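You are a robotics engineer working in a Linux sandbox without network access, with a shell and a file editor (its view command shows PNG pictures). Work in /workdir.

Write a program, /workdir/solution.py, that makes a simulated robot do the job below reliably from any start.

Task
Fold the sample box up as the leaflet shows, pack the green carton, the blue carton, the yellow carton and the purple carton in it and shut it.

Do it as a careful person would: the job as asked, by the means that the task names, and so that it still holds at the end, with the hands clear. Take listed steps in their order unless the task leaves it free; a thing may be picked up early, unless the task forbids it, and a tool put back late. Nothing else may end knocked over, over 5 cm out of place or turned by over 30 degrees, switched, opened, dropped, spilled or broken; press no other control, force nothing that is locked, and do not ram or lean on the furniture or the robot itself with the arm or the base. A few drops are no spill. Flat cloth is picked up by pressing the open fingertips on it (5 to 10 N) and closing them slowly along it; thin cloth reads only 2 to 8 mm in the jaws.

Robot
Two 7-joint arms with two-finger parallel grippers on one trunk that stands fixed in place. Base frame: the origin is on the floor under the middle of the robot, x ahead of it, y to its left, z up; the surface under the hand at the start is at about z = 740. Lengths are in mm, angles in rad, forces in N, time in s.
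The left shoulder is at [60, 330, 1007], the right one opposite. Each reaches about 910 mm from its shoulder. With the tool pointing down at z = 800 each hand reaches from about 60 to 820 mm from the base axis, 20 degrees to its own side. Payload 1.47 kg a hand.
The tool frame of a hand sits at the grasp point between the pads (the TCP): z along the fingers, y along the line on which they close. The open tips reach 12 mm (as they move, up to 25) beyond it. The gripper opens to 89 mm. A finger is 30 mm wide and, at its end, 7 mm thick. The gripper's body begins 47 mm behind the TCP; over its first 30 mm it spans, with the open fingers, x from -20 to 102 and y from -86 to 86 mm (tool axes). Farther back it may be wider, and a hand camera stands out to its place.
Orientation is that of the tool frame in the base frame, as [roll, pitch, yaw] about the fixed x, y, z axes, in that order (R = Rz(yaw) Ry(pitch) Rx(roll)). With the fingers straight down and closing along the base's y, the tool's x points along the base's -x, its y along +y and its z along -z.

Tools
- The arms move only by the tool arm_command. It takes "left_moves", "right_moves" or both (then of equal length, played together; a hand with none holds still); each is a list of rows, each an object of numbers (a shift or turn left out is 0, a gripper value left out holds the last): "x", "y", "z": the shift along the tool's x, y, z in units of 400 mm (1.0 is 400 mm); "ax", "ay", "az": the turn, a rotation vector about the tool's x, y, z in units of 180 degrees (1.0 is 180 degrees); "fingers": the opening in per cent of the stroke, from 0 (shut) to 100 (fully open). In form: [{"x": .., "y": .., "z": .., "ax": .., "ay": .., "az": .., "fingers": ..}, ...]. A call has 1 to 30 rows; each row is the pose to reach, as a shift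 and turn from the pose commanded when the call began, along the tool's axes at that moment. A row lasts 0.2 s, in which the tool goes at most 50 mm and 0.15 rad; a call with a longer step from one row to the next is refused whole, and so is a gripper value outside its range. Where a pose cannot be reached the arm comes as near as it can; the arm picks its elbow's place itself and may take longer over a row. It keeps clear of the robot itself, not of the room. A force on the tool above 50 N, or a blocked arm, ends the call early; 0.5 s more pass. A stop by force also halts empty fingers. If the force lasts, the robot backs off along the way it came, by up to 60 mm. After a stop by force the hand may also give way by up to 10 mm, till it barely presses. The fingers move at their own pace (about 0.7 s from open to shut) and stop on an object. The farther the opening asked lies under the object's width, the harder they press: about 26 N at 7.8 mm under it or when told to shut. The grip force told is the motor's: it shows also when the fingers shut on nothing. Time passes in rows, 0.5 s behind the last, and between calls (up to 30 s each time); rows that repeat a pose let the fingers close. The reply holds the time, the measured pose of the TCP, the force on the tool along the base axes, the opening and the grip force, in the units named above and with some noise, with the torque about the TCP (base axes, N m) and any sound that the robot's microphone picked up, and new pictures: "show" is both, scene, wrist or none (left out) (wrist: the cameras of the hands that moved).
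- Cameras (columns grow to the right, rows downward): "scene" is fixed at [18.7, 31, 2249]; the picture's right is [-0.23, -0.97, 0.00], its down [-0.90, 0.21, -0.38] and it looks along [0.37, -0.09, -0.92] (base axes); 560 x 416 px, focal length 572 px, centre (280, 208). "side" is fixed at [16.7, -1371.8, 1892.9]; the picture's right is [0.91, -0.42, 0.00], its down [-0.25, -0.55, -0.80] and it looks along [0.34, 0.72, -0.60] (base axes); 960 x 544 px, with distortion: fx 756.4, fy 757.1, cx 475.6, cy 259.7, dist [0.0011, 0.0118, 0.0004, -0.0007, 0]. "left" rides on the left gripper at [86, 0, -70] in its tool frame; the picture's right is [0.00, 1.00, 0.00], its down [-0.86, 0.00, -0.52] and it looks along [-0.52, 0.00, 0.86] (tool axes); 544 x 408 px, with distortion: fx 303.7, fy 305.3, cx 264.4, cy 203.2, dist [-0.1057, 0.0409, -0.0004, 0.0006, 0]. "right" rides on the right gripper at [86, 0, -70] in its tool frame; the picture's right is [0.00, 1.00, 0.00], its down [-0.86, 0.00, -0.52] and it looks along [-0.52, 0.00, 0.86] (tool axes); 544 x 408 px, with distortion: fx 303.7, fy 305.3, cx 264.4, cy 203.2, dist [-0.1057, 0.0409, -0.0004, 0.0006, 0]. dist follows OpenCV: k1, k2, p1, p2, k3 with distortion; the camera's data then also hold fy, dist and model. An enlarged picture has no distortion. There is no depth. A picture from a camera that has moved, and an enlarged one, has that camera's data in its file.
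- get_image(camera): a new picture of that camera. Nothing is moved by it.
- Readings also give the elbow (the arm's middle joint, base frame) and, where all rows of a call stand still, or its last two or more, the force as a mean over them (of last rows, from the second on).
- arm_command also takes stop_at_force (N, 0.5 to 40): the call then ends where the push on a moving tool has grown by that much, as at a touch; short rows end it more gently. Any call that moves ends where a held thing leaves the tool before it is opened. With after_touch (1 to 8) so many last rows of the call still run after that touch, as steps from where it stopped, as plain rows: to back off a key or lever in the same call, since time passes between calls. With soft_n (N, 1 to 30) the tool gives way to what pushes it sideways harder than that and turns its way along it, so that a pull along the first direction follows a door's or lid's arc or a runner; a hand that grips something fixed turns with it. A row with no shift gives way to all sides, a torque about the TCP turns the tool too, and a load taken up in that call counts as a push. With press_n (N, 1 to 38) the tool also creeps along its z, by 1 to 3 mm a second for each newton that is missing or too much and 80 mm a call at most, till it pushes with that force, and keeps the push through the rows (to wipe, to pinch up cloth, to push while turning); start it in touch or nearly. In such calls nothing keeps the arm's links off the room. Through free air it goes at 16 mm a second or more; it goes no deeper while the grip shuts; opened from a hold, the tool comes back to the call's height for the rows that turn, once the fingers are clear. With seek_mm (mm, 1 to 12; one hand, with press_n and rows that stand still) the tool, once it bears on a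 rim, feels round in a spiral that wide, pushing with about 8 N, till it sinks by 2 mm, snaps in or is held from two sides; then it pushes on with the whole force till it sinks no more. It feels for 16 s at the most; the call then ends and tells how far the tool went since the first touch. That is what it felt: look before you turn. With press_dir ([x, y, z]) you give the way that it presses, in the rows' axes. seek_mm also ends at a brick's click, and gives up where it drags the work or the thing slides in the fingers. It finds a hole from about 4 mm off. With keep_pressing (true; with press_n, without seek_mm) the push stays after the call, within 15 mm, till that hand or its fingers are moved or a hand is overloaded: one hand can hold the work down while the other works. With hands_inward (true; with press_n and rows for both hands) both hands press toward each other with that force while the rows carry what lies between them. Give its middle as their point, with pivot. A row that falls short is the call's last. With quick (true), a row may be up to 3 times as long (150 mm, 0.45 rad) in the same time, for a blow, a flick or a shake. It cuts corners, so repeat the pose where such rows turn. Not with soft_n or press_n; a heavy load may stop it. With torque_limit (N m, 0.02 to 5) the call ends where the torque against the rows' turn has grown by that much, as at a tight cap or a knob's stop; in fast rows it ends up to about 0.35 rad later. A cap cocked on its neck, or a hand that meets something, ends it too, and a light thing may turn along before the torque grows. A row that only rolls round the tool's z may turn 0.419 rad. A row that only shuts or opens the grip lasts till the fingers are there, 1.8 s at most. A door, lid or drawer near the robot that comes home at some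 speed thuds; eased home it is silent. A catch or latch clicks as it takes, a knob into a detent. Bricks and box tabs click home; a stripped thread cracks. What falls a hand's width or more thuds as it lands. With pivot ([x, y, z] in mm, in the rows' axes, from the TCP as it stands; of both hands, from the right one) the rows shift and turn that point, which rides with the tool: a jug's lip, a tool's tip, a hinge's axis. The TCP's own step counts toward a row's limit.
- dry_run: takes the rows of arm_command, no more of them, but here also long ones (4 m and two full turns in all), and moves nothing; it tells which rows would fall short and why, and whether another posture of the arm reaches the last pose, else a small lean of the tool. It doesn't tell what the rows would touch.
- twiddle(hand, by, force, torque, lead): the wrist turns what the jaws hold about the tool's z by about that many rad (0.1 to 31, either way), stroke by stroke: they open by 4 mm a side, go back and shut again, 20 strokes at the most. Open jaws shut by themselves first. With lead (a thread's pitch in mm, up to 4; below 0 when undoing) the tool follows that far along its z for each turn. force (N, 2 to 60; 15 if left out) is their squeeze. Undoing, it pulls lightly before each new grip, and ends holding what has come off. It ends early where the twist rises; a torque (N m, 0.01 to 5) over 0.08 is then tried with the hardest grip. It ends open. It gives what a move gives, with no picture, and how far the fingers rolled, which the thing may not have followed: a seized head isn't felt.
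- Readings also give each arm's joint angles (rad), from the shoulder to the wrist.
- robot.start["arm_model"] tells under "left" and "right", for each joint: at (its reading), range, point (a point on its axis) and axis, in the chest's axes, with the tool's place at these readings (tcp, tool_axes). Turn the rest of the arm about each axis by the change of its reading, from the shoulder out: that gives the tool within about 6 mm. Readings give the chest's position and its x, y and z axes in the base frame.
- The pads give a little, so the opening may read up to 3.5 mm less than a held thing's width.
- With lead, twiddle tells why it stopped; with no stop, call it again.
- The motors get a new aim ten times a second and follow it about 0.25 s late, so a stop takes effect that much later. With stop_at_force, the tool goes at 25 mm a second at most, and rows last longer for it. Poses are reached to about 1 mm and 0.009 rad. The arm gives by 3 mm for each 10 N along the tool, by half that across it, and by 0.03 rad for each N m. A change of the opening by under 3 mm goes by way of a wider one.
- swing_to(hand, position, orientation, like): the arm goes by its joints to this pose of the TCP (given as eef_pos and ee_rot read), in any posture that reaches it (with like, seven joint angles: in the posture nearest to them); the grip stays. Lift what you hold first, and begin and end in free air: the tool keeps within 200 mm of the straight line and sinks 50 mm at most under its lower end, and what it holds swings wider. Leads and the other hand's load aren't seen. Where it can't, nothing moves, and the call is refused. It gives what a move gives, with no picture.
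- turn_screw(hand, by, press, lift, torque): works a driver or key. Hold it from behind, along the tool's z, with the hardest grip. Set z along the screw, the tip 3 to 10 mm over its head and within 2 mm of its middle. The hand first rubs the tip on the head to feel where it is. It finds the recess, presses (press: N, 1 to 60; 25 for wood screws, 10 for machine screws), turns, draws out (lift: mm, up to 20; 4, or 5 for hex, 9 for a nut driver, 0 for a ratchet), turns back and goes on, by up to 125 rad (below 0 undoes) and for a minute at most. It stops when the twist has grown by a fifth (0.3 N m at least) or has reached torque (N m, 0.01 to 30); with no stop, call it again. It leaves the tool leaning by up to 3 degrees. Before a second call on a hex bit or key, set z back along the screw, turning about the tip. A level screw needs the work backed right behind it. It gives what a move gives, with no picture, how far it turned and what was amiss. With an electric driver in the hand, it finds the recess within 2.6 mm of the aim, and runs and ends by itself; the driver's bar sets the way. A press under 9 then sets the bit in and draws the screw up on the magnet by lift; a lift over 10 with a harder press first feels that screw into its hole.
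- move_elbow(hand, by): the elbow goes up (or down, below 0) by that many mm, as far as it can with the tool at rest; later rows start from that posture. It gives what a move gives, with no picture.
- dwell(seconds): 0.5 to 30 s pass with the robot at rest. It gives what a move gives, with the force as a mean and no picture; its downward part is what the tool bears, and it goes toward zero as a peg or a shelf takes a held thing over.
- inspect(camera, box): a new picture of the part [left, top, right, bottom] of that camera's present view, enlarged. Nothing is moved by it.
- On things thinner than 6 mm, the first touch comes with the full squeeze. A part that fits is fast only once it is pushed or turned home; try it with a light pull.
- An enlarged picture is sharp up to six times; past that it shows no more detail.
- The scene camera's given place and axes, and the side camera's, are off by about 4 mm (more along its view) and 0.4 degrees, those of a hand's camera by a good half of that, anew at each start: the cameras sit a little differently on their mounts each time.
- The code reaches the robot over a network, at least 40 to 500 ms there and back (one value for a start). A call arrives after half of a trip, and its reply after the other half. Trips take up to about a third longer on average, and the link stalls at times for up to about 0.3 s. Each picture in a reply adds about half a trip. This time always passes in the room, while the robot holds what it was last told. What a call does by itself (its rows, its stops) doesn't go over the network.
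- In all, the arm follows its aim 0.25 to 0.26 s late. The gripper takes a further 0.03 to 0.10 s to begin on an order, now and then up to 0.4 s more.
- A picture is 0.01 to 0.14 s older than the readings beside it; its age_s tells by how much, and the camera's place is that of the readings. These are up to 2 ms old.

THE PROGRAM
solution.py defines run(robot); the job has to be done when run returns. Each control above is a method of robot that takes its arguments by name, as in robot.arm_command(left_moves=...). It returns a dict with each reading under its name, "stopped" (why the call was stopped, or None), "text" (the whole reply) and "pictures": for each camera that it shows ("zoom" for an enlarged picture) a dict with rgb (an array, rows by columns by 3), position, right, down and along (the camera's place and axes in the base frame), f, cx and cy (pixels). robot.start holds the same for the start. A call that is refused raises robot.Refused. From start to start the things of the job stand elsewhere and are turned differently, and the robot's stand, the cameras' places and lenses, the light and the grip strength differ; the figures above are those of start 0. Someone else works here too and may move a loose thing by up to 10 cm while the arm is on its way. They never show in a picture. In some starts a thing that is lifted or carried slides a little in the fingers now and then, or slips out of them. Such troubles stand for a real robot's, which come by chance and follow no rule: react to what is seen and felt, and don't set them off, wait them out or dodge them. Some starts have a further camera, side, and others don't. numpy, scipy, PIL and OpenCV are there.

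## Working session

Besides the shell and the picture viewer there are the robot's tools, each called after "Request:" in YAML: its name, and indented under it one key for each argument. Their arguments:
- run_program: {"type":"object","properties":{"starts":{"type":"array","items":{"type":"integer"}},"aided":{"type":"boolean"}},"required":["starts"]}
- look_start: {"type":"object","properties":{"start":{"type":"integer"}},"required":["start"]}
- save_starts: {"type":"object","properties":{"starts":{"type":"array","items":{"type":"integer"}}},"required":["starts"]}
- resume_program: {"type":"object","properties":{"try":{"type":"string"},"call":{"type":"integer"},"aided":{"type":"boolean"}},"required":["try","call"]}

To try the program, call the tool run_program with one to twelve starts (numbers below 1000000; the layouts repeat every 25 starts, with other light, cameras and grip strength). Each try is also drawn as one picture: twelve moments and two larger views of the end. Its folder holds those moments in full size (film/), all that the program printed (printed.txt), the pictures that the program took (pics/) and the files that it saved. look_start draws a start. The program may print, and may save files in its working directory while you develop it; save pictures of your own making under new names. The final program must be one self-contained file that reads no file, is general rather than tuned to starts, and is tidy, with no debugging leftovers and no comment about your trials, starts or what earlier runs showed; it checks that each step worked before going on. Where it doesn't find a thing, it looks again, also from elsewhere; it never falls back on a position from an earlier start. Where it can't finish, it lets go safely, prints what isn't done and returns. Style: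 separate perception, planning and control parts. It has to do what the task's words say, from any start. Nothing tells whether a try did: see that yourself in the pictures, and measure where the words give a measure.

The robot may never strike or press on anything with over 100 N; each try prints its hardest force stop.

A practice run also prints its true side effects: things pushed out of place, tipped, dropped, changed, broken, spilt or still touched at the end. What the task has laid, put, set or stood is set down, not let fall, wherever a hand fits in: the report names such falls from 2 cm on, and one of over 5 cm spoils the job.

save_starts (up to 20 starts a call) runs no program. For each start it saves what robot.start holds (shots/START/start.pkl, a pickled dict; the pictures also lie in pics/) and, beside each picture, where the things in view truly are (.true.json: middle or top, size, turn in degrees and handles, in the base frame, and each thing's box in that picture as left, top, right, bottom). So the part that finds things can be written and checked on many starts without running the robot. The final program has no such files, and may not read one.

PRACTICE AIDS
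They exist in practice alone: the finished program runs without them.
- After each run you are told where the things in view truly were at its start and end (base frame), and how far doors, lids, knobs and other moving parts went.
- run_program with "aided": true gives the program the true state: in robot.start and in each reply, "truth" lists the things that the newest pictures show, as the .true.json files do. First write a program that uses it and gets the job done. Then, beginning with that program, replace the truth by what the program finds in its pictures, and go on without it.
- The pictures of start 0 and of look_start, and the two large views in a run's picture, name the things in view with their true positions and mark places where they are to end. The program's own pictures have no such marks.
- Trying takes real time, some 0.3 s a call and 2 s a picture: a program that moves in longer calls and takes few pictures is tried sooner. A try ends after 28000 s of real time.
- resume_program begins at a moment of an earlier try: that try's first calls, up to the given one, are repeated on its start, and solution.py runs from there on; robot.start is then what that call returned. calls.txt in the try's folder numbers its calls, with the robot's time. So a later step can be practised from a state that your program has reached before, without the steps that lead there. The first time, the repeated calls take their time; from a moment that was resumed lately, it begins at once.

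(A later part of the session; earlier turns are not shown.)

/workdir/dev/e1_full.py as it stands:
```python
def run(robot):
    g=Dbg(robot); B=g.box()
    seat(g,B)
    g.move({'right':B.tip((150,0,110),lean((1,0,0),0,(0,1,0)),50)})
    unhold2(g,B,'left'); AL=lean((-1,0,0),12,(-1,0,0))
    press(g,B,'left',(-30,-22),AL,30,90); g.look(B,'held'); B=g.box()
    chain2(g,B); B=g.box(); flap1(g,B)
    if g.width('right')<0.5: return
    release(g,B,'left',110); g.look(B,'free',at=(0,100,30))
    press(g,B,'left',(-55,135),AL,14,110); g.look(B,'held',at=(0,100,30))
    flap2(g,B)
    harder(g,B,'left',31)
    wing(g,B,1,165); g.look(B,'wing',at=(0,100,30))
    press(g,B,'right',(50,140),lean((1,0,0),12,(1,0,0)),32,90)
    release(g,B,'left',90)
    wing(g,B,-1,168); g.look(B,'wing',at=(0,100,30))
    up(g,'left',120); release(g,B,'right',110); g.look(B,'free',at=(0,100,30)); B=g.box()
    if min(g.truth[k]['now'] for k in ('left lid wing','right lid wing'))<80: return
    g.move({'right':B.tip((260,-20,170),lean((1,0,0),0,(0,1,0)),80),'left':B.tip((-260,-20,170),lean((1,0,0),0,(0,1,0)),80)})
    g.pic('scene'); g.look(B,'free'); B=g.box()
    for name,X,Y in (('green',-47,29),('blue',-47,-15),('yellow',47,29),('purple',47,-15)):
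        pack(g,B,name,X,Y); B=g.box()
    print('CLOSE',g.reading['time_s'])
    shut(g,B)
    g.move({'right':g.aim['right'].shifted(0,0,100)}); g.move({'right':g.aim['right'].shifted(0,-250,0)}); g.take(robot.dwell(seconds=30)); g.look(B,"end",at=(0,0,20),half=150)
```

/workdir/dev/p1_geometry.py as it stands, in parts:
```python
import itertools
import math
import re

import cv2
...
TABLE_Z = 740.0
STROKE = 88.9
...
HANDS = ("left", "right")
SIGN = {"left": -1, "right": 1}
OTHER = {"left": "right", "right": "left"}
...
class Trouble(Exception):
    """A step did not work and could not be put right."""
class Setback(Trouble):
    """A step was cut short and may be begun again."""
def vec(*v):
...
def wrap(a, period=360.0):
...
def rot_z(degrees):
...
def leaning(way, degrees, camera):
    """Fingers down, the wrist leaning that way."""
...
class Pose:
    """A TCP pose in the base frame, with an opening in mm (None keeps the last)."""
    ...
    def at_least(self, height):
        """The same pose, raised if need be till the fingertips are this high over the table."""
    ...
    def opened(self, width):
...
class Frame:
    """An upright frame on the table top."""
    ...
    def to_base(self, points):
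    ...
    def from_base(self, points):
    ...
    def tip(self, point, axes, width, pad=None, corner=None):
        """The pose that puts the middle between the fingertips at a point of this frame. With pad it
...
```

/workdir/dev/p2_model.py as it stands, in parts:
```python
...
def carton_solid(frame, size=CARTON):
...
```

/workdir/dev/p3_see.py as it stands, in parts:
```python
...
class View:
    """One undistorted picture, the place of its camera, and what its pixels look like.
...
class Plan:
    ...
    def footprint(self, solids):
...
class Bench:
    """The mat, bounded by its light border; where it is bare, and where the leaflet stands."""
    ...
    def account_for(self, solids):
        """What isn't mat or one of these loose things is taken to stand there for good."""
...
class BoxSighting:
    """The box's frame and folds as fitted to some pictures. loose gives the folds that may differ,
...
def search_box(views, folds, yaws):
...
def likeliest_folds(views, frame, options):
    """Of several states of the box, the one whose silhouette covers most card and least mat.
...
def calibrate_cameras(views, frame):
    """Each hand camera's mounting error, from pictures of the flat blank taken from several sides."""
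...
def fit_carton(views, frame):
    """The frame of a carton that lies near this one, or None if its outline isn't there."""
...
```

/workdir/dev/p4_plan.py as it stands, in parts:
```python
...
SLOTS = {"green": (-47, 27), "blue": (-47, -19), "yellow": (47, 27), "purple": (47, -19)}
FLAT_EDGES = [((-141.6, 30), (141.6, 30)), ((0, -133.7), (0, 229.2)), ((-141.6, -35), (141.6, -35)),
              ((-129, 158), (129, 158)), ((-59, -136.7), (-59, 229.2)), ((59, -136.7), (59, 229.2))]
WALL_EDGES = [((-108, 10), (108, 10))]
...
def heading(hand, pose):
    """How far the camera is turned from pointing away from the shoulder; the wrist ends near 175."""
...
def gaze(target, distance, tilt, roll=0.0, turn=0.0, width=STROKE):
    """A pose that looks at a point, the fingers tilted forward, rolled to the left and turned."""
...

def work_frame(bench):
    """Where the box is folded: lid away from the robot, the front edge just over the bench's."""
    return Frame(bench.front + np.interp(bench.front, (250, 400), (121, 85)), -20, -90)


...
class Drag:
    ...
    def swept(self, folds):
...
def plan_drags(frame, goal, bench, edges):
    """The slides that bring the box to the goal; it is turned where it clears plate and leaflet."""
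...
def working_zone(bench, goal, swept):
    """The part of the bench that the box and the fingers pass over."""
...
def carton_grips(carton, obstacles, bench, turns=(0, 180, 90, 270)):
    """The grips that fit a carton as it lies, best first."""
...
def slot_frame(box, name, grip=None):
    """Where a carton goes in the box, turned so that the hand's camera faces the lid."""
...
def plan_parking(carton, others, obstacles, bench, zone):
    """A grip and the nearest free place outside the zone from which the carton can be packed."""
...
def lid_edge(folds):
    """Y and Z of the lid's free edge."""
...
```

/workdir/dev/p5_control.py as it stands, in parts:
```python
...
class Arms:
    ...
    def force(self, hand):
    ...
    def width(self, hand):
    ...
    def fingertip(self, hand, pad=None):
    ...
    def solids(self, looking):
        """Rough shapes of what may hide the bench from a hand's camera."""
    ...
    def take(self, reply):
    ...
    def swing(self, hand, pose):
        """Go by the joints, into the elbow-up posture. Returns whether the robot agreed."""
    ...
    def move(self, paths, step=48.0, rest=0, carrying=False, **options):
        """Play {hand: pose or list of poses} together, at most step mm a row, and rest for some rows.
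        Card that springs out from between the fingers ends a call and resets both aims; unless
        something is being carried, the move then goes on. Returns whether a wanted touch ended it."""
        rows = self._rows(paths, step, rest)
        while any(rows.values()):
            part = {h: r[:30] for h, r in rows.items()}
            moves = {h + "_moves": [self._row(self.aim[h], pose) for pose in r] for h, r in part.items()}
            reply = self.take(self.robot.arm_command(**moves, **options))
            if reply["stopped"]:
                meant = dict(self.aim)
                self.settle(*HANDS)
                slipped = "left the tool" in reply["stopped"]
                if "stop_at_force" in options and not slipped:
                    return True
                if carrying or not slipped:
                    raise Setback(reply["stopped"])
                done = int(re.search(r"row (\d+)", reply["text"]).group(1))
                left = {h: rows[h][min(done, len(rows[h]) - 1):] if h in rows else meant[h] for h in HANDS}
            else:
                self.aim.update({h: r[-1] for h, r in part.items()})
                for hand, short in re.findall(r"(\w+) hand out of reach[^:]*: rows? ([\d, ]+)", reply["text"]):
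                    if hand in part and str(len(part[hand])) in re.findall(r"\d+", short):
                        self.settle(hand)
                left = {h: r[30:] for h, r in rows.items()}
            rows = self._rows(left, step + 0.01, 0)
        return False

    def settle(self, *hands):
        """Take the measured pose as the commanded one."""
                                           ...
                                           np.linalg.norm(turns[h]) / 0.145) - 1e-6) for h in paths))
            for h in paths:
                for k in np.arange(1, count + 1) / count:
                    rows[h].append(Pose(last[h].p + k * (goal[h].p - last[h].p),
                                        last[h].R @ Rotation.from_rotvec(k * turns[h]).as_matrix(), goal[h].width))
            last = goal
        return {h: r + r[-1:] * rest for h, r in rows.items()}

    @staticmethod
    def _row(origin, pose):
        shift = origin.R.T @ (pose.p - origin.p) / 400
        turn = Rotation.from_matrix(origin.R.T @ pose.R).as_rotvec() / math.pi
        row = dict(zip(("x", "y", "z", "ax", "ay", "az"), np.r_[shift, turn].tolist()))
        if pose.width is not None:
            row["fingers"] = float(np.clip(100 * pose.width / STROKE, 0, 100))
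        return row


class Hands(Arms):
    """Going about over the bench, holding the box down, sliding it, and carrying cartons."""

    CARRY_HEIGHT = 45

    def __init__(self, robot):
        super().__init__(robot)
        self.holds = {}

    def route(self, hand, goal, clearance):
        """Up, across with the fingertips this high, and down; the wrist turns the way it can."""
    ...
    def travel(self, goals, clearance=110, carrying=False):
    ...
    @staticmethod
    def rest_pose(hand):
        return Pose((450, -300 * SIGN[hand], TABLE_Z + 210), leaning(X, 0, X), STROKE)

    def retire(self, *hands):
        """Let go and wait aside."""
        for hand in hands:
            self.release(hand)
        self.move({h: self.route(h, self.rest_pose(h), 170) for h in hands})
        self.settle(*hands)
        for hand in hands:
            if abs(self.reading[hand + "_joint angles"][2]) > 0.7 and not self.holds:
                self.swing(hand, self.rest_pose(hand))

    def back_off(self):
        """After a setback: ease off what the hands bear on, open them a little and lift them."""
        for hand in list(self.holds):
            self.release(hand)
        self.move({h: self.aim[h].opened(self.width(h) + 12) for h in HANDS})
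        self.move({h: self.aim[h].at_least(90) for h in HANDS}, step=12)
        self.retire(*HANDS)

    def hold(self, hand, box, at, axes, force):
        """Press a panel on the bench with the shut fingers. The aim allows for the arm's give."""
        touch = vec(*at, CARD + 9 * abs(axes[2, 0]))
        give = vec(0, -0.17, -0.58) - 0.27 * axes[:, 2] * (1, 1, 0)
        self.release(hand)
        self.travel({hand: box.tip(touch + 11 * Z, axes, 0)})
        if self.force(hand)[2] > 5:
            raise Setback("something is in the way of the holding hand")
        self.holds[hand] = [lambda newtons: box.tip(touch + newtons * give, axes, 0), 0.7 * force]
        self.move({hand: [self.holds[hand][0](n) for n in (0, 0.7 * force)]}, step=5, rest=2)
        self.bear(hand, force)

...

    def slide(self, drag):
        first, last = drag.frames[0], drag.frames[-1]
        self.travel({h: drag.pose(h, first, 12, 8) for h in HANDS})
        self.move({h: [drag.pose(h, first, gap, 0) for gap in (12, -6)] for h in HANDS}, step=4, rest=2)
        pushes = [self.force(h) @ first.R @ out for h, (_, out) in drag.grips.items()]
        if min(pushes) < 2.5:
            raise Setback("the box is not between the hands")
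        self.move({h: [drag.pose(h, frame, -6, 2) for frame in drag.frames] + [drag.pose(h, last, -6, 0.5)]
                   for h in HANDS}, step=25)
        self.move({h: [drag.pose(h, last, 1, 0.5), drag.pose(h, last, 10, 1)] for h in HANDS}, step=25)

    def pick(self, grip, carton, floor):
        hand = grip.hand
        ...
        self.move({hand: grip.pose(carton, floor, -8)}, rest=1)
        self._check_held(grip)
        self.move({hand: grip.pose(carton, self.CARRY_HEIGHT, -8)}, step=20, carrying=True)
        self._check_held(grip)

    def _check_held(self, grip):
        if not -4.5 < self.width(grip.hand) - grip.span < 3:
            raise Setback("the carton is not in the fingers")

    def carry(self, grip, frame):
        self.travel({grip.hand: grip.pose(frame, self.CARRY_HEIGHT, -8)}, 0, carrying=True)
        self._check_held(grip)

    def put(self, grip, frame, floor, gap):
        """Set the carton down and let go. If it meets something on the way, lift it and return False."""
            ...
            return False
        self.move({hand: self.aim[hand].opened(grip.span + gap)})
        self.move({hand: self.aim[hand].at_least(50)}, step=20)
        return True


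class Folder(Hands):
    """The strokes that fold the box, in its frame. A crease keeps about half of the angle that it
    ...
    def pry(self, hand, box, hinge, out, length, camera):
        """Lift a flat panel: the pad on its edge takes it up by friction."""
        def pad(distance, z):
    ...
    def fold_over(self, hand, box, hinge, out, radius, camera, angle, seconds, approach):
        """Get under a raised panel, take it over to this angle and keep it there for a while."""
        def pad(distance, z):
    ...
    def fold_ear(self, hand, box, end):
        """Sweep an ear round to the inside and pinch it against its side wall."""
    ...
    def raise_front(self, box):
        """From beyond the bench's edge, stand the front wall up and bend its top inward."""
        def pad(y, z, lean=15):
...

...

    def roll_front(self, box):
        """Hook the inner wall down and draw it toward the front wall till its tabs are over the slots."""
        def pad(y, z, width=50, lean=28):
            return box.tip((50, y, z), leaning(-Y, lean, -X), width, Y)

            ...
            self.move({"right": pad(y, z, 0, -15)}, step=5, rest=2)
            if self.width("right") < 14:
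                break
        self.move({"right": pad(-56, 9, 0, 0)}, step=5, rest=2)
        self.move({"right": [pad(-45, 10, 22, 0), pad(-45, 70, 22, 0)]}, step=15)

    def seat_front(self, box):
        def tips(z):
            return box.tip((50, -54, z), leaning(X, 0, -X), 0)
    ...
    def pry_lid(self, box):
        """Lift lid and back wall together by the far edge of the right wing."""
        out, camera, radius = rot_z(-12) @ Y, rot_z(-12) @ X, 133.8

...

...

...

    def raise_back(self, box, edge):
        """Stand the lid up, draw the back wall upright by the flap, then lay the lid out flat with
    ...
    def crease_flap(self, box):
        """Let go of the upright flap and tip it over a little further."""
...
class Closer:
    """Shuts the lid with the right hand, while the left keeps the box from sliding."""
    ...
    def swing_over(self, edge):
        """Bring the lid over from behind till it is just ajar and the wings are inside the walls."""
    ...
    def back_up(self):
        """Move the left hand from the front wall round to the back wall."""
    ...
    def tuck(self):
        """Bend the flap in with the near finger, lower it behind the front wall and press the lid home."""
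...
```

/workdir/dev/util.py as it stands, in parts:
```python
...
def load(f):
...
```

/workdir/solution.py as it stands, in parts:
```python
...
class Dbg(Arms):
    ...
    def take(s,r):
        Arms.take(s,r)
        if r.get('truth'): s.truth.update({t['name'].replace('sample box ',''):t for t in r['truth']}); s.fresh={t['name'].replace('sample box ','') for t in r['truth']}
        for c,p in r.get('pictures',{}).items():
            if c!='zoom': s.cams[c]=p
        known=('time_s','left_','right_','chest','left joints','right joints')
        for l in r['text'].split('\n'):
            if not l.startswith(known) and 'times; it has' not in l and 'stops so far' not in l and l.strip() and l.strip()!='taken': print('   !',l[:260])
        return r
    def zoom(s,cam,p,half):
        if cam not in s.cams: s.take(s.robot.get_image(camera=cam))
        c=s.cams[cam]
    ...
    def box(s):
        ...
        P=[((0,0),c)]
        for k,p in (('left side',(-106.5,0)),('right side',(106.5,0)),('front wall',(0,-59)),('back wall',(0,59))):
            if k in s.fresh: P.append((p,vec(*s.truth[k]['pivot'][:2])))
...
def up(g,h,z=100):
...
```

```bash
cd /workdir && python3 - <<'E'
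s=open('dev/p5_control.py').read()
s=s.replace('''                left = {h: rows[h][min(done, len(rows[h]) - 1):] if h in rows else meant[h] for h in HANDS}
''','''                left = {h: r[min(done, len(r) - 1):] for h, r in rows.items()}
                for hand in set(HANDS) - set(rows):
                    self.move({hand: meant[hand]}, step=8)
''')
s=s.replace('''class Hands(Arms):''','''class Hold:
    """Shut fingers that press a panel on the bench. The aim lies deeper by what the arm gives."""

    def __init__(self, box, at, axes):
        self.box, self.at, self.axes, self.load = box, at, axes, 0.0

    def pose(self, load, height=0.0):
        give = vec(0, -0.17, -0.58) - 0.27 * self.axes[:, 2] * (1, 1, 0)
        return self.box.tip(vec(*self.at, CARD + 9 * abs(self.axes[2, 0]) + height) + load * give, self.axes, 0)


class Hands(Arms):''')
a=s.index('    def hold(self, hand, box'); b=s.index('    def slide(self')
s=s[:a]+'''    def hold(self, hand, hold, force):
        self.release(hand)
        self.travel({hand: hold.pose(0, 11)})
        if self.force(hand)[2] > 6:
            raise Setback("something is in the way of the holding hand")
        self.holds[hand], hold.load = hold, 0.7 * force
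        self.move({hand: [hold.pose(0), hold.pose(hold.load)]}, step=5, rest=2)
        self.bear(hand, force)

    def bear(self, hand, force):
        hold = self.holds[hand]
        hold.load = min(hold.load + force - self.force(hand)[2], force + 12)
        self.move({hand: hold.pose(hold.load)}, step=4, rest=2)

    def holds_at(self, hand, at):
        return hand in self.holds and self.holds[hand].at == at

    def release(self, hand):
        if hand in self.holds:
            hold = self.holds.pop(hand)
            self.move({hand: [hold.pose(0), hold.pose(0, 12)]}, step=6)

'''+s[b:]
a=s.index('    @staticmethod\n    def rest_pose'); b=s.index('    def back_off')
s=s[:a]+'''    def retire(self, *hands):
        """Let go and wait aside."""
        for hand in hands:
            self.release(hand)
        hands = [h for h in hands if np.linalg.norm(self.aim[h].p - rest_pose(h).p) > 20]
        if hands:
            self.move({h: self.route(h, rest_pose(h), 175) for h in hands})
            self.settle(*hands)
        for hand in hands:
            if abs(self.reading[hand + "_joint angles"][2]) > 0.9 and not self.holds and not self.load:
                self.swing(hand, rest_pose(hand))

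'''+s[b:]
s=s.replace('''        self.holds = {}

    def route''','''        self.holds, self.load = {}, None

    def route''')
s=s.replace('''        """After a setback: ease off what the hands bear on, open them a little and lift them."""
        for hand in list(self.holds):
            self.release(hand)
''','''        """After a setback: put a carton back, ease off the box, open the hands a little and lift them."""
        load, self.load = self.load, None
        if load and self._has(load[0]):
            self.move({load[0].hand: self.aim[load[0].hand].at_least(self.CARRY_HEIGHT)}, step=20)
            self.carry(*load[:2])
            self.put(*load, 10)
        for hand in list(self.holds):
            self.release(hand)
''')
s=s.replace('''        self._check_held(grip)
        self.move({hand: grip.pose(carton, self.CARRY_HEIGHT, -8)}, step=20, carrying=True)
        self._check_held(grip)

    def _check_held(self, grip):
        if not -4.5 < self.width(grip.hand) - grip.span < 3:
''','''        self._check_held(grip)
        self.load = grip, carton, floor
        self.move({hand: grip.pose(carton, self.CARRY_HEIGHT, -8)}, step=20, carrying=True)
        self._check_held(grip)

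    def _has(self, grip):
        return -4.5 < self.width(grip.hand) - grip.span < 3

    def _check_held(self, grip):
        if not self._has(grip):
''')
s=s.replace('''        self.move({hand: self.aim[hand].opened(grip.span + gap)})
''','''        self.load = None
        self.move({hand: self.aim[hand].opened(grip.span + gap)})
''')
s=s.replace('''            if self.width("right") < 14:
                break
        self.move({"right": pad(-56, 9, 0, 0)}, step=5, rest=2)
        self.move({"right": [pad(-45, 10, 22, 0), pad(-45, 70, 22, 0)]}, step=15)
''','''            if self.width("right") < 14:
                break
        self.move({"right": pad(-56, 9, 0, 0)}, step=5, rest=2)
        drawn = self.width("right") < 15
        self.move({"right": [pad(-45, 10, 22, 0), pad(-45, 70, 22, 0)]}, step=15)
        return drawn
''')
s=s.replace('''        """Hook the inner wall down and draw it toward the front wall till its tabs are over the slots."""''','''        """Hook the inner wall down and draw it toward the front wall till its tabs are over the slots.
        Returns whether the two walls came together."""''')
open('dev/p5_control.py','w').write(s)
s=open('dev/p4_plan.py').read()
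s=s.replace('''def work_frame(bench):''','''def rest_pose(hand):
    return Pose((520, -330 * SIGN[hand], TABLE_Z + 200), leaning(X, 0, X), STROKE)


def work_frame(bench):''')
open('dev/p4_plan.py','w').write(s)
E
cat > dev/p6_job.py <<'E'

# =============================================================================
# The job
# =============================================================================

SURVEYS = [[(430, 170, 17), (660, 170, 32)], [(340, 260, 12), (560, 280, 25)], [(520, 130, 20), (730, 240, 35)]]
LID_PARTS = ("lid", "flap", "left wing", "right wing")
FRONT_LOCKED = {"front": 89, "top": 92, "inner": 86}
FRONT_STATES = [FRONT_LOCKED] + [{"front": a, "top": 0.8 * a, "inner": 0.2 * a} for a in range(70, -1, -10)]
LID_STATES = [{"back": a, "lid": b} for a, b in ((87, 92), (85, 75), (75, 70), (62, 58), (52, 50), (45, 38), (38, 28), (28, 28),
                                                 (20, 27), (14, 26), (12, 20), (10, 15), (6, 10), (3, 5), (0, 0))]
LID_LOOSE = {"back": 6, "lid": 8}


class Job:
    """What is known of the scene, and the steps. A step returns whether it is seen to be done."""

    def __init__(self, robot):
        self.hands = Folder(robot)
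        self.mounts = {hand: np.zeros(6) for hand in HANDS}
        self.overview, self.bench, self.box, self.lost = [], None, None, False
        self.folds, self.cartons, self.packed = {}, {}, []

    def steps(self):
        return [("find the box and the cartons", self.take_stock),
                ("lay the blank out at the front of the bench", self.lay_out),
                *[(f"fold the {h} side up", partial(self.fold_side, h)) for h in HANDS[::-1]],
                *[(f"fold the {h} ears in", partial(self.fold_ears, h)) for h in HANDS],
                ("roll the front wall into its slots", self.fold_front),
                ("fold the back wall up", self.fold_back),
                ("fold the flap", self.fold_flap),
                *[(f"fold the {h} wing", partial(self.fold_wing, h)) for h in HANDS[::-1]],
                *[(f"pack the {name} carton", partial(self.pack, name)) for name in SLOTS],
                ("shut the lid", self.shut)]

    def attempt(self, step, tries=5):
        reason = "it was not seen to work"
        for count in range(tries):
            try:
                if self.lost:
                    self.find_box_again(count)
                if step(count):
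                    return
            except Setback as setback:
                reason = str(setback)
                self.hands.back_off()
        raise Trouble(reason)

    # ---- looking ----

    def picture(self, hand):
        reply = self.hands.take(self.hands.robot.get_image(camera=hand))
        return View(hand, reply["pictures"][hand], self.mounts[hand], self.hands.solids(hand))

    def survey(self, count):
        views = []
        for x, y, tilt in SURVEYS[count % len(SURVEYS)]:
            self.hands.travel({h: gaze((x, -SIGN[h] * y, TABLE_Z), 520, tilt) for h in HANDS}, 175)
            views += [self.picture(hand) for hand in HANDS]
        return views

    def locate_box(self, views, yaws):
        frame = search_box(views, self.folds, yaws)
        seen = frame and BoxSighting(views, frame, self.folds, LID_LOOSE if self.folds.get("back") else {})
        if not (seen and seen.sure):
            raise Setback("the box was not found")
        self.box, self.folds, self.lost = seen.frame, seen.folds, False

    def find_box_again(self, count):
        self.hands.retire(*HANDS)
        self.locate_box(self.survey(count - 1), self.box.yaw + np.arange(-45, 46, 3))

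    def find_carton_again(self, name):
        views = []
        for count in range(len(SURVEYS)):
            views += self.survey(count)
            found = find_carton(views, name, self.bench)
            if found:
                return found
        raise Trouble(f"the {name} carton was not found")

    def sight(self, hand, states=({},), loose=None, parts=PANELS, ahead=47, roll=15):
        """Look at the box with one hand and bring its frame and folds up to date. Returns the picture."""
        if OTHER[hand] not in self.hands.holds and not self.hands.load:
            self.hands.retire(OTHER[hand])
        target, views = self.box.to_base((0, ahead, 0)), []
        tilt = np.interp(target[0], (350, 550), (10, 22))
        for pose in (gaze(target, 360, tilt, SIGN[hand] * roll), gaze(target, 420, tilt + 10, SIGN[hand] * (roll + 8))):
            self.hands.travel({hand: pose}, self.clearance())
            views.append(self.picture(hand))
            folds = likeliest_folds(views, self.box, [{**self.folds, **state} for state in states])
            seen = BoxSighting(views, self.box, folds, loose or {}, parts)
            if seen.sure:
                self.box, self.folds = seen.frame, seen.folds
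                return views[-1]
        self.lost = True
        raise Setback("the box is not where it was")

    def clearance(self):
        return max(90, np.vstack(list(self.box_solids()))[:, 2].max() - TABLE_Z + 25)

    def box_solids(self):
        return box_solids(self.box, self.folds).values()

    def other_cartons(self, name):
        return [carton_solid(frame) for other, frame in self.cartons.items() if other != name]

    def standing_panels(self):
        return [solid for solid in self.box_solids() if solid[:, 2].max() > TABLE_Z + 7]

    # ---- getting ready ----

    def take_stock(self, count):
        for hand in HANDS * 2 if count == 0 else ():
            ready = Pose((380, -330 * SIGN[hand], 1100), leaning(-X, 17, X))
            if abs(heading(hand, self.hands.pose(hand))) > 30 or np.linalg.norm(self.hands.pose(hand).p - ready.p) > 20:
                self.hands.swing(hand, ready)
        self.overview = self.overview[-4:] + self.survey(count)
        self.bench = Bench(self.overview)
        self.locate_box(self.overview, range(-180, 180, 3))
        self.cartons = {name: find_carton(self.overview, name, self.bench) for name in SLOTS}
        if None in self.cartons.values():
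            return False
        self.bench.account_for([*self.box_solids(), *self.other_cartons(None)])
        return True

    def lay_out(self, count):
        self.align()
        views = []
        for hand in HANDS:
            self.hands.retire(OTHER[hand])
            s, target = SIGN[hand], self.box.to_base(MIDDLE)
            for distance, tilt, roll, turn in ((420, 17, 0, 0), (370, 5, 0, 80), (310, 8, 20, -45)):
                self.hands.travel({hand: gaze(target, distance + 20 * count, tilt, s * roll, s * turn)})
                views.append(self.picture(hand))
        mounts = calibrate_cameras(views, self.box)
        if not mounts:
            self.sight("right")
            return False
        self.mounts = mounts
        self.box = BoxSighting(views, self.box, {}, {}).frame
        return True

    def align(self):
        """Slide the box to where it is folded, unless it is there; cartons in the way are put aside."""
        goal = work_frame(self.bench)
        slack = (25, 25, 10) if self.folds.get("front", 0) > 80 else (6.5, 25, 4)
        for _ in range(8):
            off = np.abs((self.box.x - goal.x - 1.5, self.box.y - goal.y, wrap(self.box.yaw - goal.yaw)))
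            edges = WALL_EDGES if self.folds.get("right side", 0) > 60 else FLAT_EDGES
            drags = [] if (off < slack).all() else plan_drags(self.box, goal, self.bench, edges)
            zone = working_zone(self.bench, goal, [solid for drag in drags for solid in drag.swept(self.folds)])
            in_the_way = [name for name, frame in self.cartons.items() if name not in self.packed
                          and (self.bench.plan.footprint([carton_solid(frame)]) & zone).any()]
            for name in in_the_way:
                self.park(name, zone)
            if not drags:
                return
            if not in_the_way:
                self.hands.retire(*HANDS)
                self.lost = True
                self.hands.slide(drags[0])
                self.box, self.lost = drags[0].frames[-1], False
            self.sight("left" if self.box.y > goal.y + 1 else "right")
        raise Trouble("the box could not be brought to the front of the bench")

    # ---- folding ----

    def hold_floor(self, hand, at, axes, force, **how):
        """Hold the floor down with one hand, and see with the other where the box has come to lie."""
        self.align()
        if not self.hands.holds_at(hand, at):
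            self.hands.retire(OTHER[hand])
            self.hands.hold(hand, Hold(self.box, at, axes), force)
            self.sight(OTHER[hand], **how)

    def hold_tray(self, hand, y):
        self.hold_floor(hand, (35 * SIGN[hand], y), leaning(SIGN[hand] * X, 22, Y), 24)

    def hold_lid(self, hand, force):
        at = (52 * SIGN[hand], 137)
        if self.hands.holds_at(hand, at):
            self.hands.bear(hand, force)
        else:
            self.hands.hold(hand, Hold(self.box, at, leaning(SIGN[hand] * X, 12, SIGN[hand] * X)), force)
        self.folds.update(back=0, lid=0)

    def fold_up(self, hand, panel, hinge, length, radius, angle):
        out, flat = SIGN[hand] * X, self.folds.get(panel, 0) < 17
        if flat:
            self.hands.pry(hand, self.box, hinge, out, length, Y)
        self.hands.fold_over(hand, self.box, hinge, out, radius, Y, angle, 6, not flat)

    def fold_side(self, hand, count):
        side, ears = f"{hand} side", [f"{hand} back ear", f"{hand} front ear"]
        self.hold_tray(OTHER[hand], 0)
        self.fold_up(hand, side, (106.5 * SIGN[hand], 0), 35.1, 29, 176)
        states = [{side: a, **dict.fromkeys(ears, -42 if a > 60 else 0)} for a in range(94, -1, -6)]
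        self.sight(hand, states, {side: 5, **dict.fromkeys(ears, 15)})
        return self.folds[side] > 86

    def fold_ears(self, hand, count):
        ears = {f"{hand} back ear": 1, f"{hand} front ear": -1}
        self.hold_tray(OTHER[hand], 0 if hand == "left" else 20)
        for ear, end in ears.items():
            if self.folds[ear] < 75:
                self.hands.fold_ear(hand, self.box, end)
        states = [dict(zip(ears, angles)) for angles in itertools.product((91, 30, 0, -42), repeat=2)]
        self.sight(hand, states, {f"{hand} side": 4})
        return all(self.folds[ear] > 75 for ear in ears)

    def fold_front(self, count):
        hands = self.hands
        self.hold_tray("left", 20)
        if self.folds.get("front", 0) < 30:
            hands.raise_front(self.box)
            self.sight("right", FRONT_STATES[1:], {"front": 8, "top": 15})
            if self.folds["front"] < 30:
                return False
        clicks = hands.clicks
        hands.bear("left", 36)
        if hands.roll_front(self.box):
            for _ in range(2):
                hands.seat_front(self.box)
                if hands.clicks > clicks:
                    break
        self.sight("right", FRONT_STATES, {"front": 5})
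        return self.folds["front"] > 80

    def fold_back(self, count):
        hands, lid = self.hands, {"states": LID_STATES[4:], "loose": LID_LOOSE}
        self.hold_floor("left", (-30, -22), leaning(-X, 12, -X), 30, **lid)
        if lid_edge(self.folds)[1] < 60:
            hands.pry_lid(self.box)
            self.sight("right", **lid)
            if lid_edge(self.folds)[1] < 60:
                return False
        if not hands.raise_back(self.box, lid_edge(self.folds)):
            hands.move({"right": hands.aim["right"].opened(60)})
            hands.move({"right": hands.aim["right"].at_least(190)})
            self.sight("right", **lid)
            return False
        self.hold_lid("left", 14)
        hands.crease_flap(self.box)
        self.folds["flap"] = 52
        return True

    def sight_lid(self, hand, panel, angles):
        self.sight(hand, [{panel: a} for a in angles], {panel: 6}, LID_PARTS, 140, 12)

    def fold_flap(self, count):
        self.hold_lid("left", 31)
        if count:
            self.hands.fold_over("right", self.box, (35, 202.1), Y, 22, X, 118 + 10 * count, 1, True)
        self.sight_lid("right", "flap", range(92, 0, -8))
        return self.folds["flap"] > 35

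    def fold_wing(self, hand, count):
        wing = f"{hand} wing"
        ready = self.hands.holds_at(OTHER[hand], (-52 * SIGN[hand], 137))
        self.hold_lid(OTHER[hand], 31)
        if not ready:
            self.hands.release(hand)
            self.sight_lid(hand, wing, [self.folds.get(wing, 0)])
        self.fold_up(hand, wing, (102 * SIGN[hand], 155), 27, 22, 167 + 4 * count)
        self.sight_lid(hand, wing, range(96, -1, -6))
        return self.folds[wing] > 86

    # ---- packing ----

    def floor_under(self, carton):
        return CARD * (np.abs(self.box.from_base(carton.origin))[:2] < (105, 57)).all()

    def take_up(self, name, plan):
        """Hover over a carton, see how it lies now and pick it up. plan(carton) gives the grip and
        the place to take it to, and these are returned."""
        for _ in range(4):
            carton = self.cartons[name]
            grip, place = plan(carton)
            self.hands.retire(OTHER[grip.hand])
            self.hands.travel({grip.hand: grip.pose(carton, 80, 18)}, self.clearance())
            view = self.picture(grip.hand)
            seen = (carton_shows(view, name, carton) and fit_carton([view], carton)) or find_carton([view], name, self.bench)
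            near = seen and math.hypot(seen.x - carton.x, seen.y - carton.y) < 12 and abs(wrap(seen.yaw - carton.yaw, 180)) < 12
            seen = seen or self.find_carton_again(name)
            self.cartons[name] = Frame(seen.x, seen.y, carton.yaw + wrap(seen.yaw - carton.yaw, 180))
            if near:
                self.hands.pick(grip, self.cartons[name], self.floor_under(seen))
                return grip, place
        raise Setback(f"the {name} carton is not where it was")

    def park(self, name, zone):
        grip, place = self.take_up(name, lambda carton: plan_parking(
            carton, self.other_cartons(name), self.standing_panels(), self.bench, zone))
        self.hands.carry(grip, place)
        if not self.hands.put(grip, place, 0, 18):
            raise Setback("the place for a carton is not free")
        self.cartons[name] = place

    def packing_plan(self, name, carton):
        grips = carton_grips(carton, self.other_cartons(name) + self.standing_panels(), self.bench, (0, 180))
        return (grips[0], None) if grips else None

    def pack(self, name, count):
        hands = self.hands
        if hands.holds or self.folds["back"] == 0:
            hands.retire(*HANDS)
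            self.sight("right", LID_STATES[4:-1], LID_LOOSE)
        if not self.packed:
            self.align()
        if not self.packing_plan(name, self.cartons[name]):
            self.park(name, working_zone(self.bench, self.box, []))
        grip, _ = self.take_up(name, lambda carton: self.packing_plan(name, carton) or self.give_way(name))
        across = self.box.from_base(self.cartons[name].origin)[0]
        slot = slot_frame(self.box, name, grip)
        hands.carry(grip, Frame(*self.box.to_base((math.copysign(210, across), 0, 0))[:2], slot.yaw))
        self.picture(grip.hand)
        if (across > 0) == (grip.hand == "right"):
            self.sight(OTHER[grip.hand], loose=LID_LOOSE)
            hands.retire(OTHER[grip.hand])
        slot = slot_frame(self.box, name, grip)
        hands.carry(grip, slot)
        if not hands.put(grip, slot, CARD, 6):
            raise Setback(f"the {name} carton does not go into its place")
        self.cartons[name] = slot
        if not carton_shows(self.sight(grip.hand, loose=LID_LOOSE, ahead=20, roll=8), name, slot_frame(self.box, name)):
            return False
        self.packed.append(name)
        return True

    @staticmethod
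    def give_way(name):
        raise Setback(f"the {name} carton can't be taken by its ends")

    def shut(self, count):
        if count:
            self.sight("right", LID_STATES, LID_LOOSE)
        self.hands.retire(*HANDS)
        closer = Closer(self.hands, self.box)
        closer.swing_over(lid_edge(self.folds))
        closer.back_up()
        closer.tuck()
        self.folds.update(LID_STATES[0])
        self.hands.retire("left")
        self.sight("right", LID_STATES, {"lid": 5, "back": 1}, ahead=10, roll=45)
        self.hands.retire(*HANDS)
        return self.folds["back"] + self.folds["lid"] > 174


def run(robot):
    job = Job(robot)
    steps = job.steps()
    for index, (what, step) in enumerate(steps):
        try:
            job.attempt(step)
        except (Trouble, robot.Refused) as trouble:
            print(f"Could not {what}: {trouble}.")
            print("Not done: " + "; ".join(text for text, _ in steps[index:]) + ".")
            with contextlib.suppress(Trouble, robot.Refused):
                job.hands.back_off()
            return
    print("The box is folded, packed and shut.")
E
python3 - <<'E'
s=open('/workdir/dev/p1_geometry.py').read()
s=s.replace("import itertools\nimport math\nimport re\n","import contextlib\nimport itertools\nimport math\nimport re\nfrom functools import partial\n")
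open('/workdir/dev/p1_geometry.py','w').write(s)
E
cat > dev/hooks.py <<'E'


# ---- dev hooks ----
import sys, pickle, time, traceback
np.set_printoptions(precision=1, suppress=True, linewidth=220)
_LOG = open('log.txt', 'w', buffering=1); _REC = []; _S = {'n': 0, 'truth': {}, 'fresh': set(), 't': 0, 'job': None}
def log(*a): print('%4d %5.0f' % (_S['n'], _S['t']), *a, file=_LOG)
_TN = {'front': 'front wall', 'top': 'wall top', 'inner': 'inner wall', 'back': 'back wall', 'flap': 'lid flap', 'left wing': 'left lid wing', 'right wing': 'right lid wing'}
def _ab(k): return {'lid': 'lid', 'flap': 'fl', 'front': 'fw', 'top': 'wt', 'inner': 'iw', 'back': 'bw'}.get(k) or ''.join(w[0] for w in k.split())
def _tbox():
    T = _S['truth']
    if 'sample box' not in T: return None
    t = T['sample box']; c = vec(*t['centre'][:2]); y0 = t['yaw']
    P = [((0, 0), c)] if 'sample box' in _S['fresh'] else []
    pts = (('left side', (-106.5, 0)), ('right side', (106.5, 0)), ('front wall', (0, -59)), ('back wall', (0, 59)))
    if t['tilt'] > 8: P = []; pts = (('lid', (0, 94.1)), ('lid flap', (0, 202.1)))
    P += [(p, vec(*T[k]['pivot'][:2])) for k, p in pts if k in _S['fresh']]
    if not P: return None
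    f = lambda v: np.r_[np.concatenate([rot_z(v[2])[:2, :2] @ vec(p) + v[:2] - q for p, q in P]), v[2] - y0]
    return Frame(*least_squares(f, [c[0], c[1], y0]).x)
class _Proxy:
    def __init__(s, r): s.r = r; s.start = r.start; s.Refused = r.Refused
    def __getattr__(s, name):
        def call(**k):
            _S['n'] += 1
            st = [f.name for f in traceback.extract_stack()[:-1] if f.name not in ('move', '<lambda>', 'attempt', 'run', '_attempt', '_run', '<listcomp>', '<module>') and f.filename == __file_name__]
            try: r = getattr(s.r, name)(**k)
            except s.Refused as e: log('REFUSED', name, e); raise
            _S['t'] = r.get('time_s', _S['t'])
            if r.get('truth'):
                new = {t['name'].replace('sample box ', ''): t for t in r['truth']}; _S['truth'].update(new); _S['fresh'] = set(new)
            j = _S['job']
            if name != 'get_image' and j:
                j.hands.reading.update(r); B = j.box or Frame(0, 0, 0); out = []
                for h in HANDS:
                    mv = h + '_moves' in k or k.get('hand') == h
                    if mv: out.append('%s tip %s F %s w %.1f q %s' % (h[0].upper(), B.from_base(j.hands.fingertip(h)), j.hands.force(h) @ B.R, j.hands.width(h), vec(*r[h + '_joint angles'])[[1, 2, 6]]))
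                    elif h in j.hands.holds or np.linalg.norm(j.hands.force(h)) > 3: out.append('(%s F %s)' % (h[0], j.hands.force(h) @ B.R))
                log('  .', '/'.join(st[-2:]), name if name != 'arm_command' else '', ' '.join(out))
            for l in r['text'].split('\n'):
                if not l.startswith(('time_s', 'left_', 'right_', 'chest', 'left joints', 'right joints')) and 'times; it has' not in l and 'stops so far' not in l and l.strip() and l.strip() != 'taken': log('  !', l[:220])
            return r
        return call
__file_name__ = _Proxy.__init__.__code__.co_filename
_vi = View.__init__
def _view(s, camera, picture, mount, hidden):
    _vi(s, camera, picture, mount, hidden); s.n = _S['n']
    _REC.append(('view', s.n, camera, mount.copy(), [h.astype(np.float32) for h in hidden], {k: dict(_S['truth'][k]) for k in _S['fresh']}))
View.__init__ = _view
_bs = BoxSighting.__init__
def _sight(s, views, frame, folds, loose, parts=PANELS):
    _bs(s, views, frame, folds, loose, parts); T = _tbox()
    err = '?' if T is None else vec(*T.from_base(s.frame.to_base((0, 47 if len(parts) > 5 else 150, 0)))[:2] - (0, 47 if len(parts) > 5 else 150), wrap(s.frame.yaw - T.yaw))
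    a = []
    for k in PANELS:
        t = _S['truth'].get(_TN.get(k, k)) if _TN.get(k, k) in _S['fresh'] else None
        e = s.folds.get(k, 0)
        if k in loose or (t and 'now' in t and abs(t['now'] - e) > 4): a.append('%s=%.0f/%s' % (_ab(k), e, '%.0f' % t['now'] if t else '?'))
    log('SEE', 'ok' if s.sure else 'UNSURE', 'at %.0f %.0f %.1f' % (s.frame.x, s.frame.y, s.frame.yaw), 'moved', s.fit.values[:3], 'err', err, 'n %d sh %.2f st %.3f db %.2f' % (s.fit.support, s.fit.share, s.stray, s.fit.doubt[:2].max()), ' '.join(a))
    _REC.append(('box', [v.n for v in views], (frame.x, frame.y, frame.yaw), dict(folds), dict(loose), list(parts), T and (T.x, T.y, T.yaw)))
BoxSighting.__init__ = _sight
def _cerr(name, c):
    t = _S['truth'].get(name + ' carton')
    return None if not c else ('%.0f %.0f %.0f' % (c.x, c.y, c.yaw), t and vec(c.x - t['centre'][0], c.y - t['centre'][1], wrap(c.yaw - t['yaw'], 180)), t and (t['centre'][2], t['tilt']))
_fc = find_carton
def find_carton(views, name, bench):
    c = _fc(views, name, bench); log('FIND', name, _cerr(name, c)); return c
_cs = carton_shows
def carton_shows(view, name, frame):
    r = _cs(view, name, frame); log('SHOWS', name, r, _cerr(name, frame)); _REC.append(('shows', view.n, name, (frame.x, frame.y, frame.yaw))); return r
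_pk = Hands.pick
def _pick(s, grip, carton, floor):
    name = [n for n, c in _S['job'].cartons.items() if c is carton][0]; log('PICK', name, grip.hand, grip.span, _cerr(name, carton)); return _pk(s, grip, carton, floor)
Hands.pick = _pick
_af = Bench.account_for
def _acc(s, solids):
    _af(s, solids)
    if solids: log('BENCH front %.1f left %.0f right %.0f back %.0f' % (s.front, s.left, s.right, s.back))
Bench.account_for = _acc
_at = Job.attempt
def _attempt(s, step, tries=5):
    _S['job'] = s; name = getattr(step, 'func', step).__name__ + ' ' + ' '.join(getattr(step, 'args', ()))
    if name.strip() == STOP_AT: raise Trouble('dev stop')
    def wrapped(count):
        log('STEP', name, count)
        if count: print('retry', name, count, 't', _S['t'])
        try: r = step(count)
        except Trouble as e: log('SETBACK', e); print(' setback', e); raise
        if not r: log('NOT DONE', name)
        return r
    return _at(s, wrapped, min(tries, MAX_TRIES))
Job.attempt = _attempt
_run0 = run
def run(robot):
    try: _run0(_Proxy(robot))
    except Exception: log(traceback.format_exc()); print(traceback.format_exc()[-600:])
    finally: pickle.dump(_REC, open('rec.pkl', 'wb'))
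E
cat > dev/b.sh <<'E'
# usage: b.sh [final | STOP_AT MAX_TRIES]
cd /workdir; cat dev/p[1-6]_*.py > solution.py
if [ "$1" != final ]; then cat dev/hooks.py >> solution.py; echo "STOP_AT='$1'; MAX_TRIES=${2:-3}" >> solution.py; fi
python3 -m py_compile solution.py
E
sh dev/b.sh; cat > dev/lib.py <<'E'
import sys,json,glob,time,pickle
for f in sorted(glob.glob('/workdir/dev/p[1-6]_*.py')): exec(compile(open(f).read(),f,'exec'))
sys.path.insert(0,'/workdir/dev'); from util import load
np.set_printoptions(precision=1,suppress=True,linewidth=200)
E
cat > /tmp/t5.py <<'E'
exec(open('/workdir/dev/lib.py').read())
for s in range(25):
    T={}
    for f in sorted(glob.glob(f'/workdir/shots/{s}/pics/*.true.json')):
        d=json.load(open(f))
        if isinstance(d,dict): d=d.get('things',d)
        for t in d: T[t['name']]=t
    views=[View('x',load(f),np.zeros(6),[]) for f in sorted(glob.glob(f'/workdir/shots/{s}/pics/000_*.png'))]
    F=lambda k:Frame(*T[k]['centre'][:2],T[k]['yaw'])
    box=F('sample box'); C={n:F(n+' carton') for n in SLOTS}
    try: b=Bench(views)
    except Trouble as e: print(s,e); continue
    b.account_for([*box_solids(box,{}).values()]+[carton_solid(c) for c in C.values()])
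    print(s,'bench %.0f %.0f %.0f back %.0f'%(b.front,b.left,b.right,b.back-b.front),end=' ')
    b.back=max(b.back,b.front+395); b.tall[b.plan.xs<b.back]=0; b.bare[(b.plan.xs<b.back)&(b.plan.xs>b.front+6)]=(b.plan.ys>b.right+6)&(b.plan.ys<b.left-6)
    t=time.time()
    try:
        goal=work_frame(b); D=plan_drags(box,goal,b,FLAT_EDGES); zone=working_zone(b,goal,[x for d in D for x in d.swept({})])
        print('drags',len(D),end=' ')
        for n,c in C.items():
            others=[carton_solid(o) for k,o in C.items() if k!=n]
            if (b.plan.footprint([carton_solid(c)])&zone).any():
                g,p=plan_parking(c,others,[],b,zone); C[n]=p; print(n[0],g.hand[0],int(g.span),'->%.0f,%.0f,%.0f'%(p.x,p.y,p.yaw),end=' | ')
            else:
                g=carton_grips(c,others,b,(0,180)); print(n[0],'stay',(g[0].hand[0]+'%.0f'%math.degrees(math.asin(g[0].axes[2,0]))) if g else 'NONE',end=' | ')
    except Trouble as e: print('TROUBLE',e,end='')
    print('%.1fs'%(time.time()-t))
E
python3 /tmp/t5.py
```

```text
0 bench 353 330 -478 back 437 drags 2 g stay l0 | b stay l0 | y stay r0 | p stay r0 | 0.1s
1 bench 353 437 -367 back 463 drags 1 g stay l0 | b stay l0 | y r 70 ->440,-260,90 | p stay r0 | 0.1s
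2 bench 248 389 -433 back 470 drags 2 g l 70 ->350,240,0 | b stay l0 | y r 70 ->610,-260,180 | p stay r0 | 0.2s
3 bench 304 438 -370 back 450 drags 1 g stay l0 | b stay l0 | y r 70 ->540,-260,90 | p stay r0 | 0.1s
4 bench 257 441 -372 back 443 drags 3 g l 70 ->340,230,90 | b stay l0 | y r 70 ->460,-260,90 | p stay r0 | 0.3s
5 bench 396 435 -374 back 452 drags 2 g stay l12 | b l 70 ->490,240,90 | y stay r0 | p r 70 ->730,-240,0 | 0.2s
6 the edge of the bench was not found
7 bench 398 438 -375 back 452 drags 3 g l 70 ->640,260,90 | b stay l0 | y r 70 ->490,-260,90 | p r 70 ->730,-220,90 | 0.3s
8 bench 300 492 -325 back 436 drags 1 g stay l0 | b stay l0 | y r 70 ->350,-260,90 | p r 70 ->580,-220,90 | 0.2s
9 bench 245 438 -374 back 447 drags 2 g stay l0 | b l 70 ->300,230,90 | y r 70 ->390,-270,90 | p r 70 ->510,-270,90 | 0.3s
10 bench 351 438 -375 back 463 drags 1 g l 70 ->550,230,90 | b stay l0 | y stay r0 | p r 70 ->640,-250,90 | 0.2s
11 bench 296 440 -373 back 450 drags 1 g stay l0 | b stay l0 | y stay r0 | p stay r0 | 0.1s
12 bench 398 437 -374 back 470 drags 1 g stay l0 | b stay l12 | y r 70 ->650,-220,90 | p stay r0 | 0.1s
13 bench 298 434 -377 back 432 drags 2 g stay l0 | b stay l0 | y r 70 ->470,-260,90 | p r 70 ->350,-260,90 | 0.2s
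14 bench 248 485 -323 back 448 drags 2 g l 70 ->470,300,90 | b stay l0 | y r 70 ->570,-220,90 | p r 70 ->380,-270,90 | 0.3s
15 bench 398 336 -473 back 436 drags 1 g stay l0 | b l 70 ->490,230,90 | y stay r0 | p stay NONE | 0.1s
16 bench 297 341 -474 back 471 drags 1 g l 70 ->390,230,90 | b l 70 ->510,230,90 | y stay r0 | p stay r0 | 0.2s
17 bench 297 337 -475 back 443 drags 2 g l 70 ->440,230,90 | b l 70 ->610,190,90 | y r 70 ->630,-330,90 | p l 70 ->700,50,0 | 0.6s
18 bench 348 340 -475 back 410 drags 2 g l 70 ->430,230,90 | b stay l0 | y r 70 ->430,-280,0 | p stay r0 | 0.2s
19 the edge of the bench was not found
20 bench 308 337 -441 back 452 drags 2 g l 70 ->710,120,0 | b l 70 ->480,230,90 | y stay r0 | p stay r0 | 0.2s
21 bench 199 440 -371 back 453 drags 2 g stay l0 | b stay l0 | y stay r0 | p stay r0 | 0.1s
22 bench 301 433 -371 back 487 drags 1 g l 70 ->370,330,0 | b l 70 ->480,300,90 | y r 70 ->480,-260,90 | p r 70 ->700,-120,0 | 0.3s
23 the edge of the bench was not found
24 the edge of the bench was not found
```

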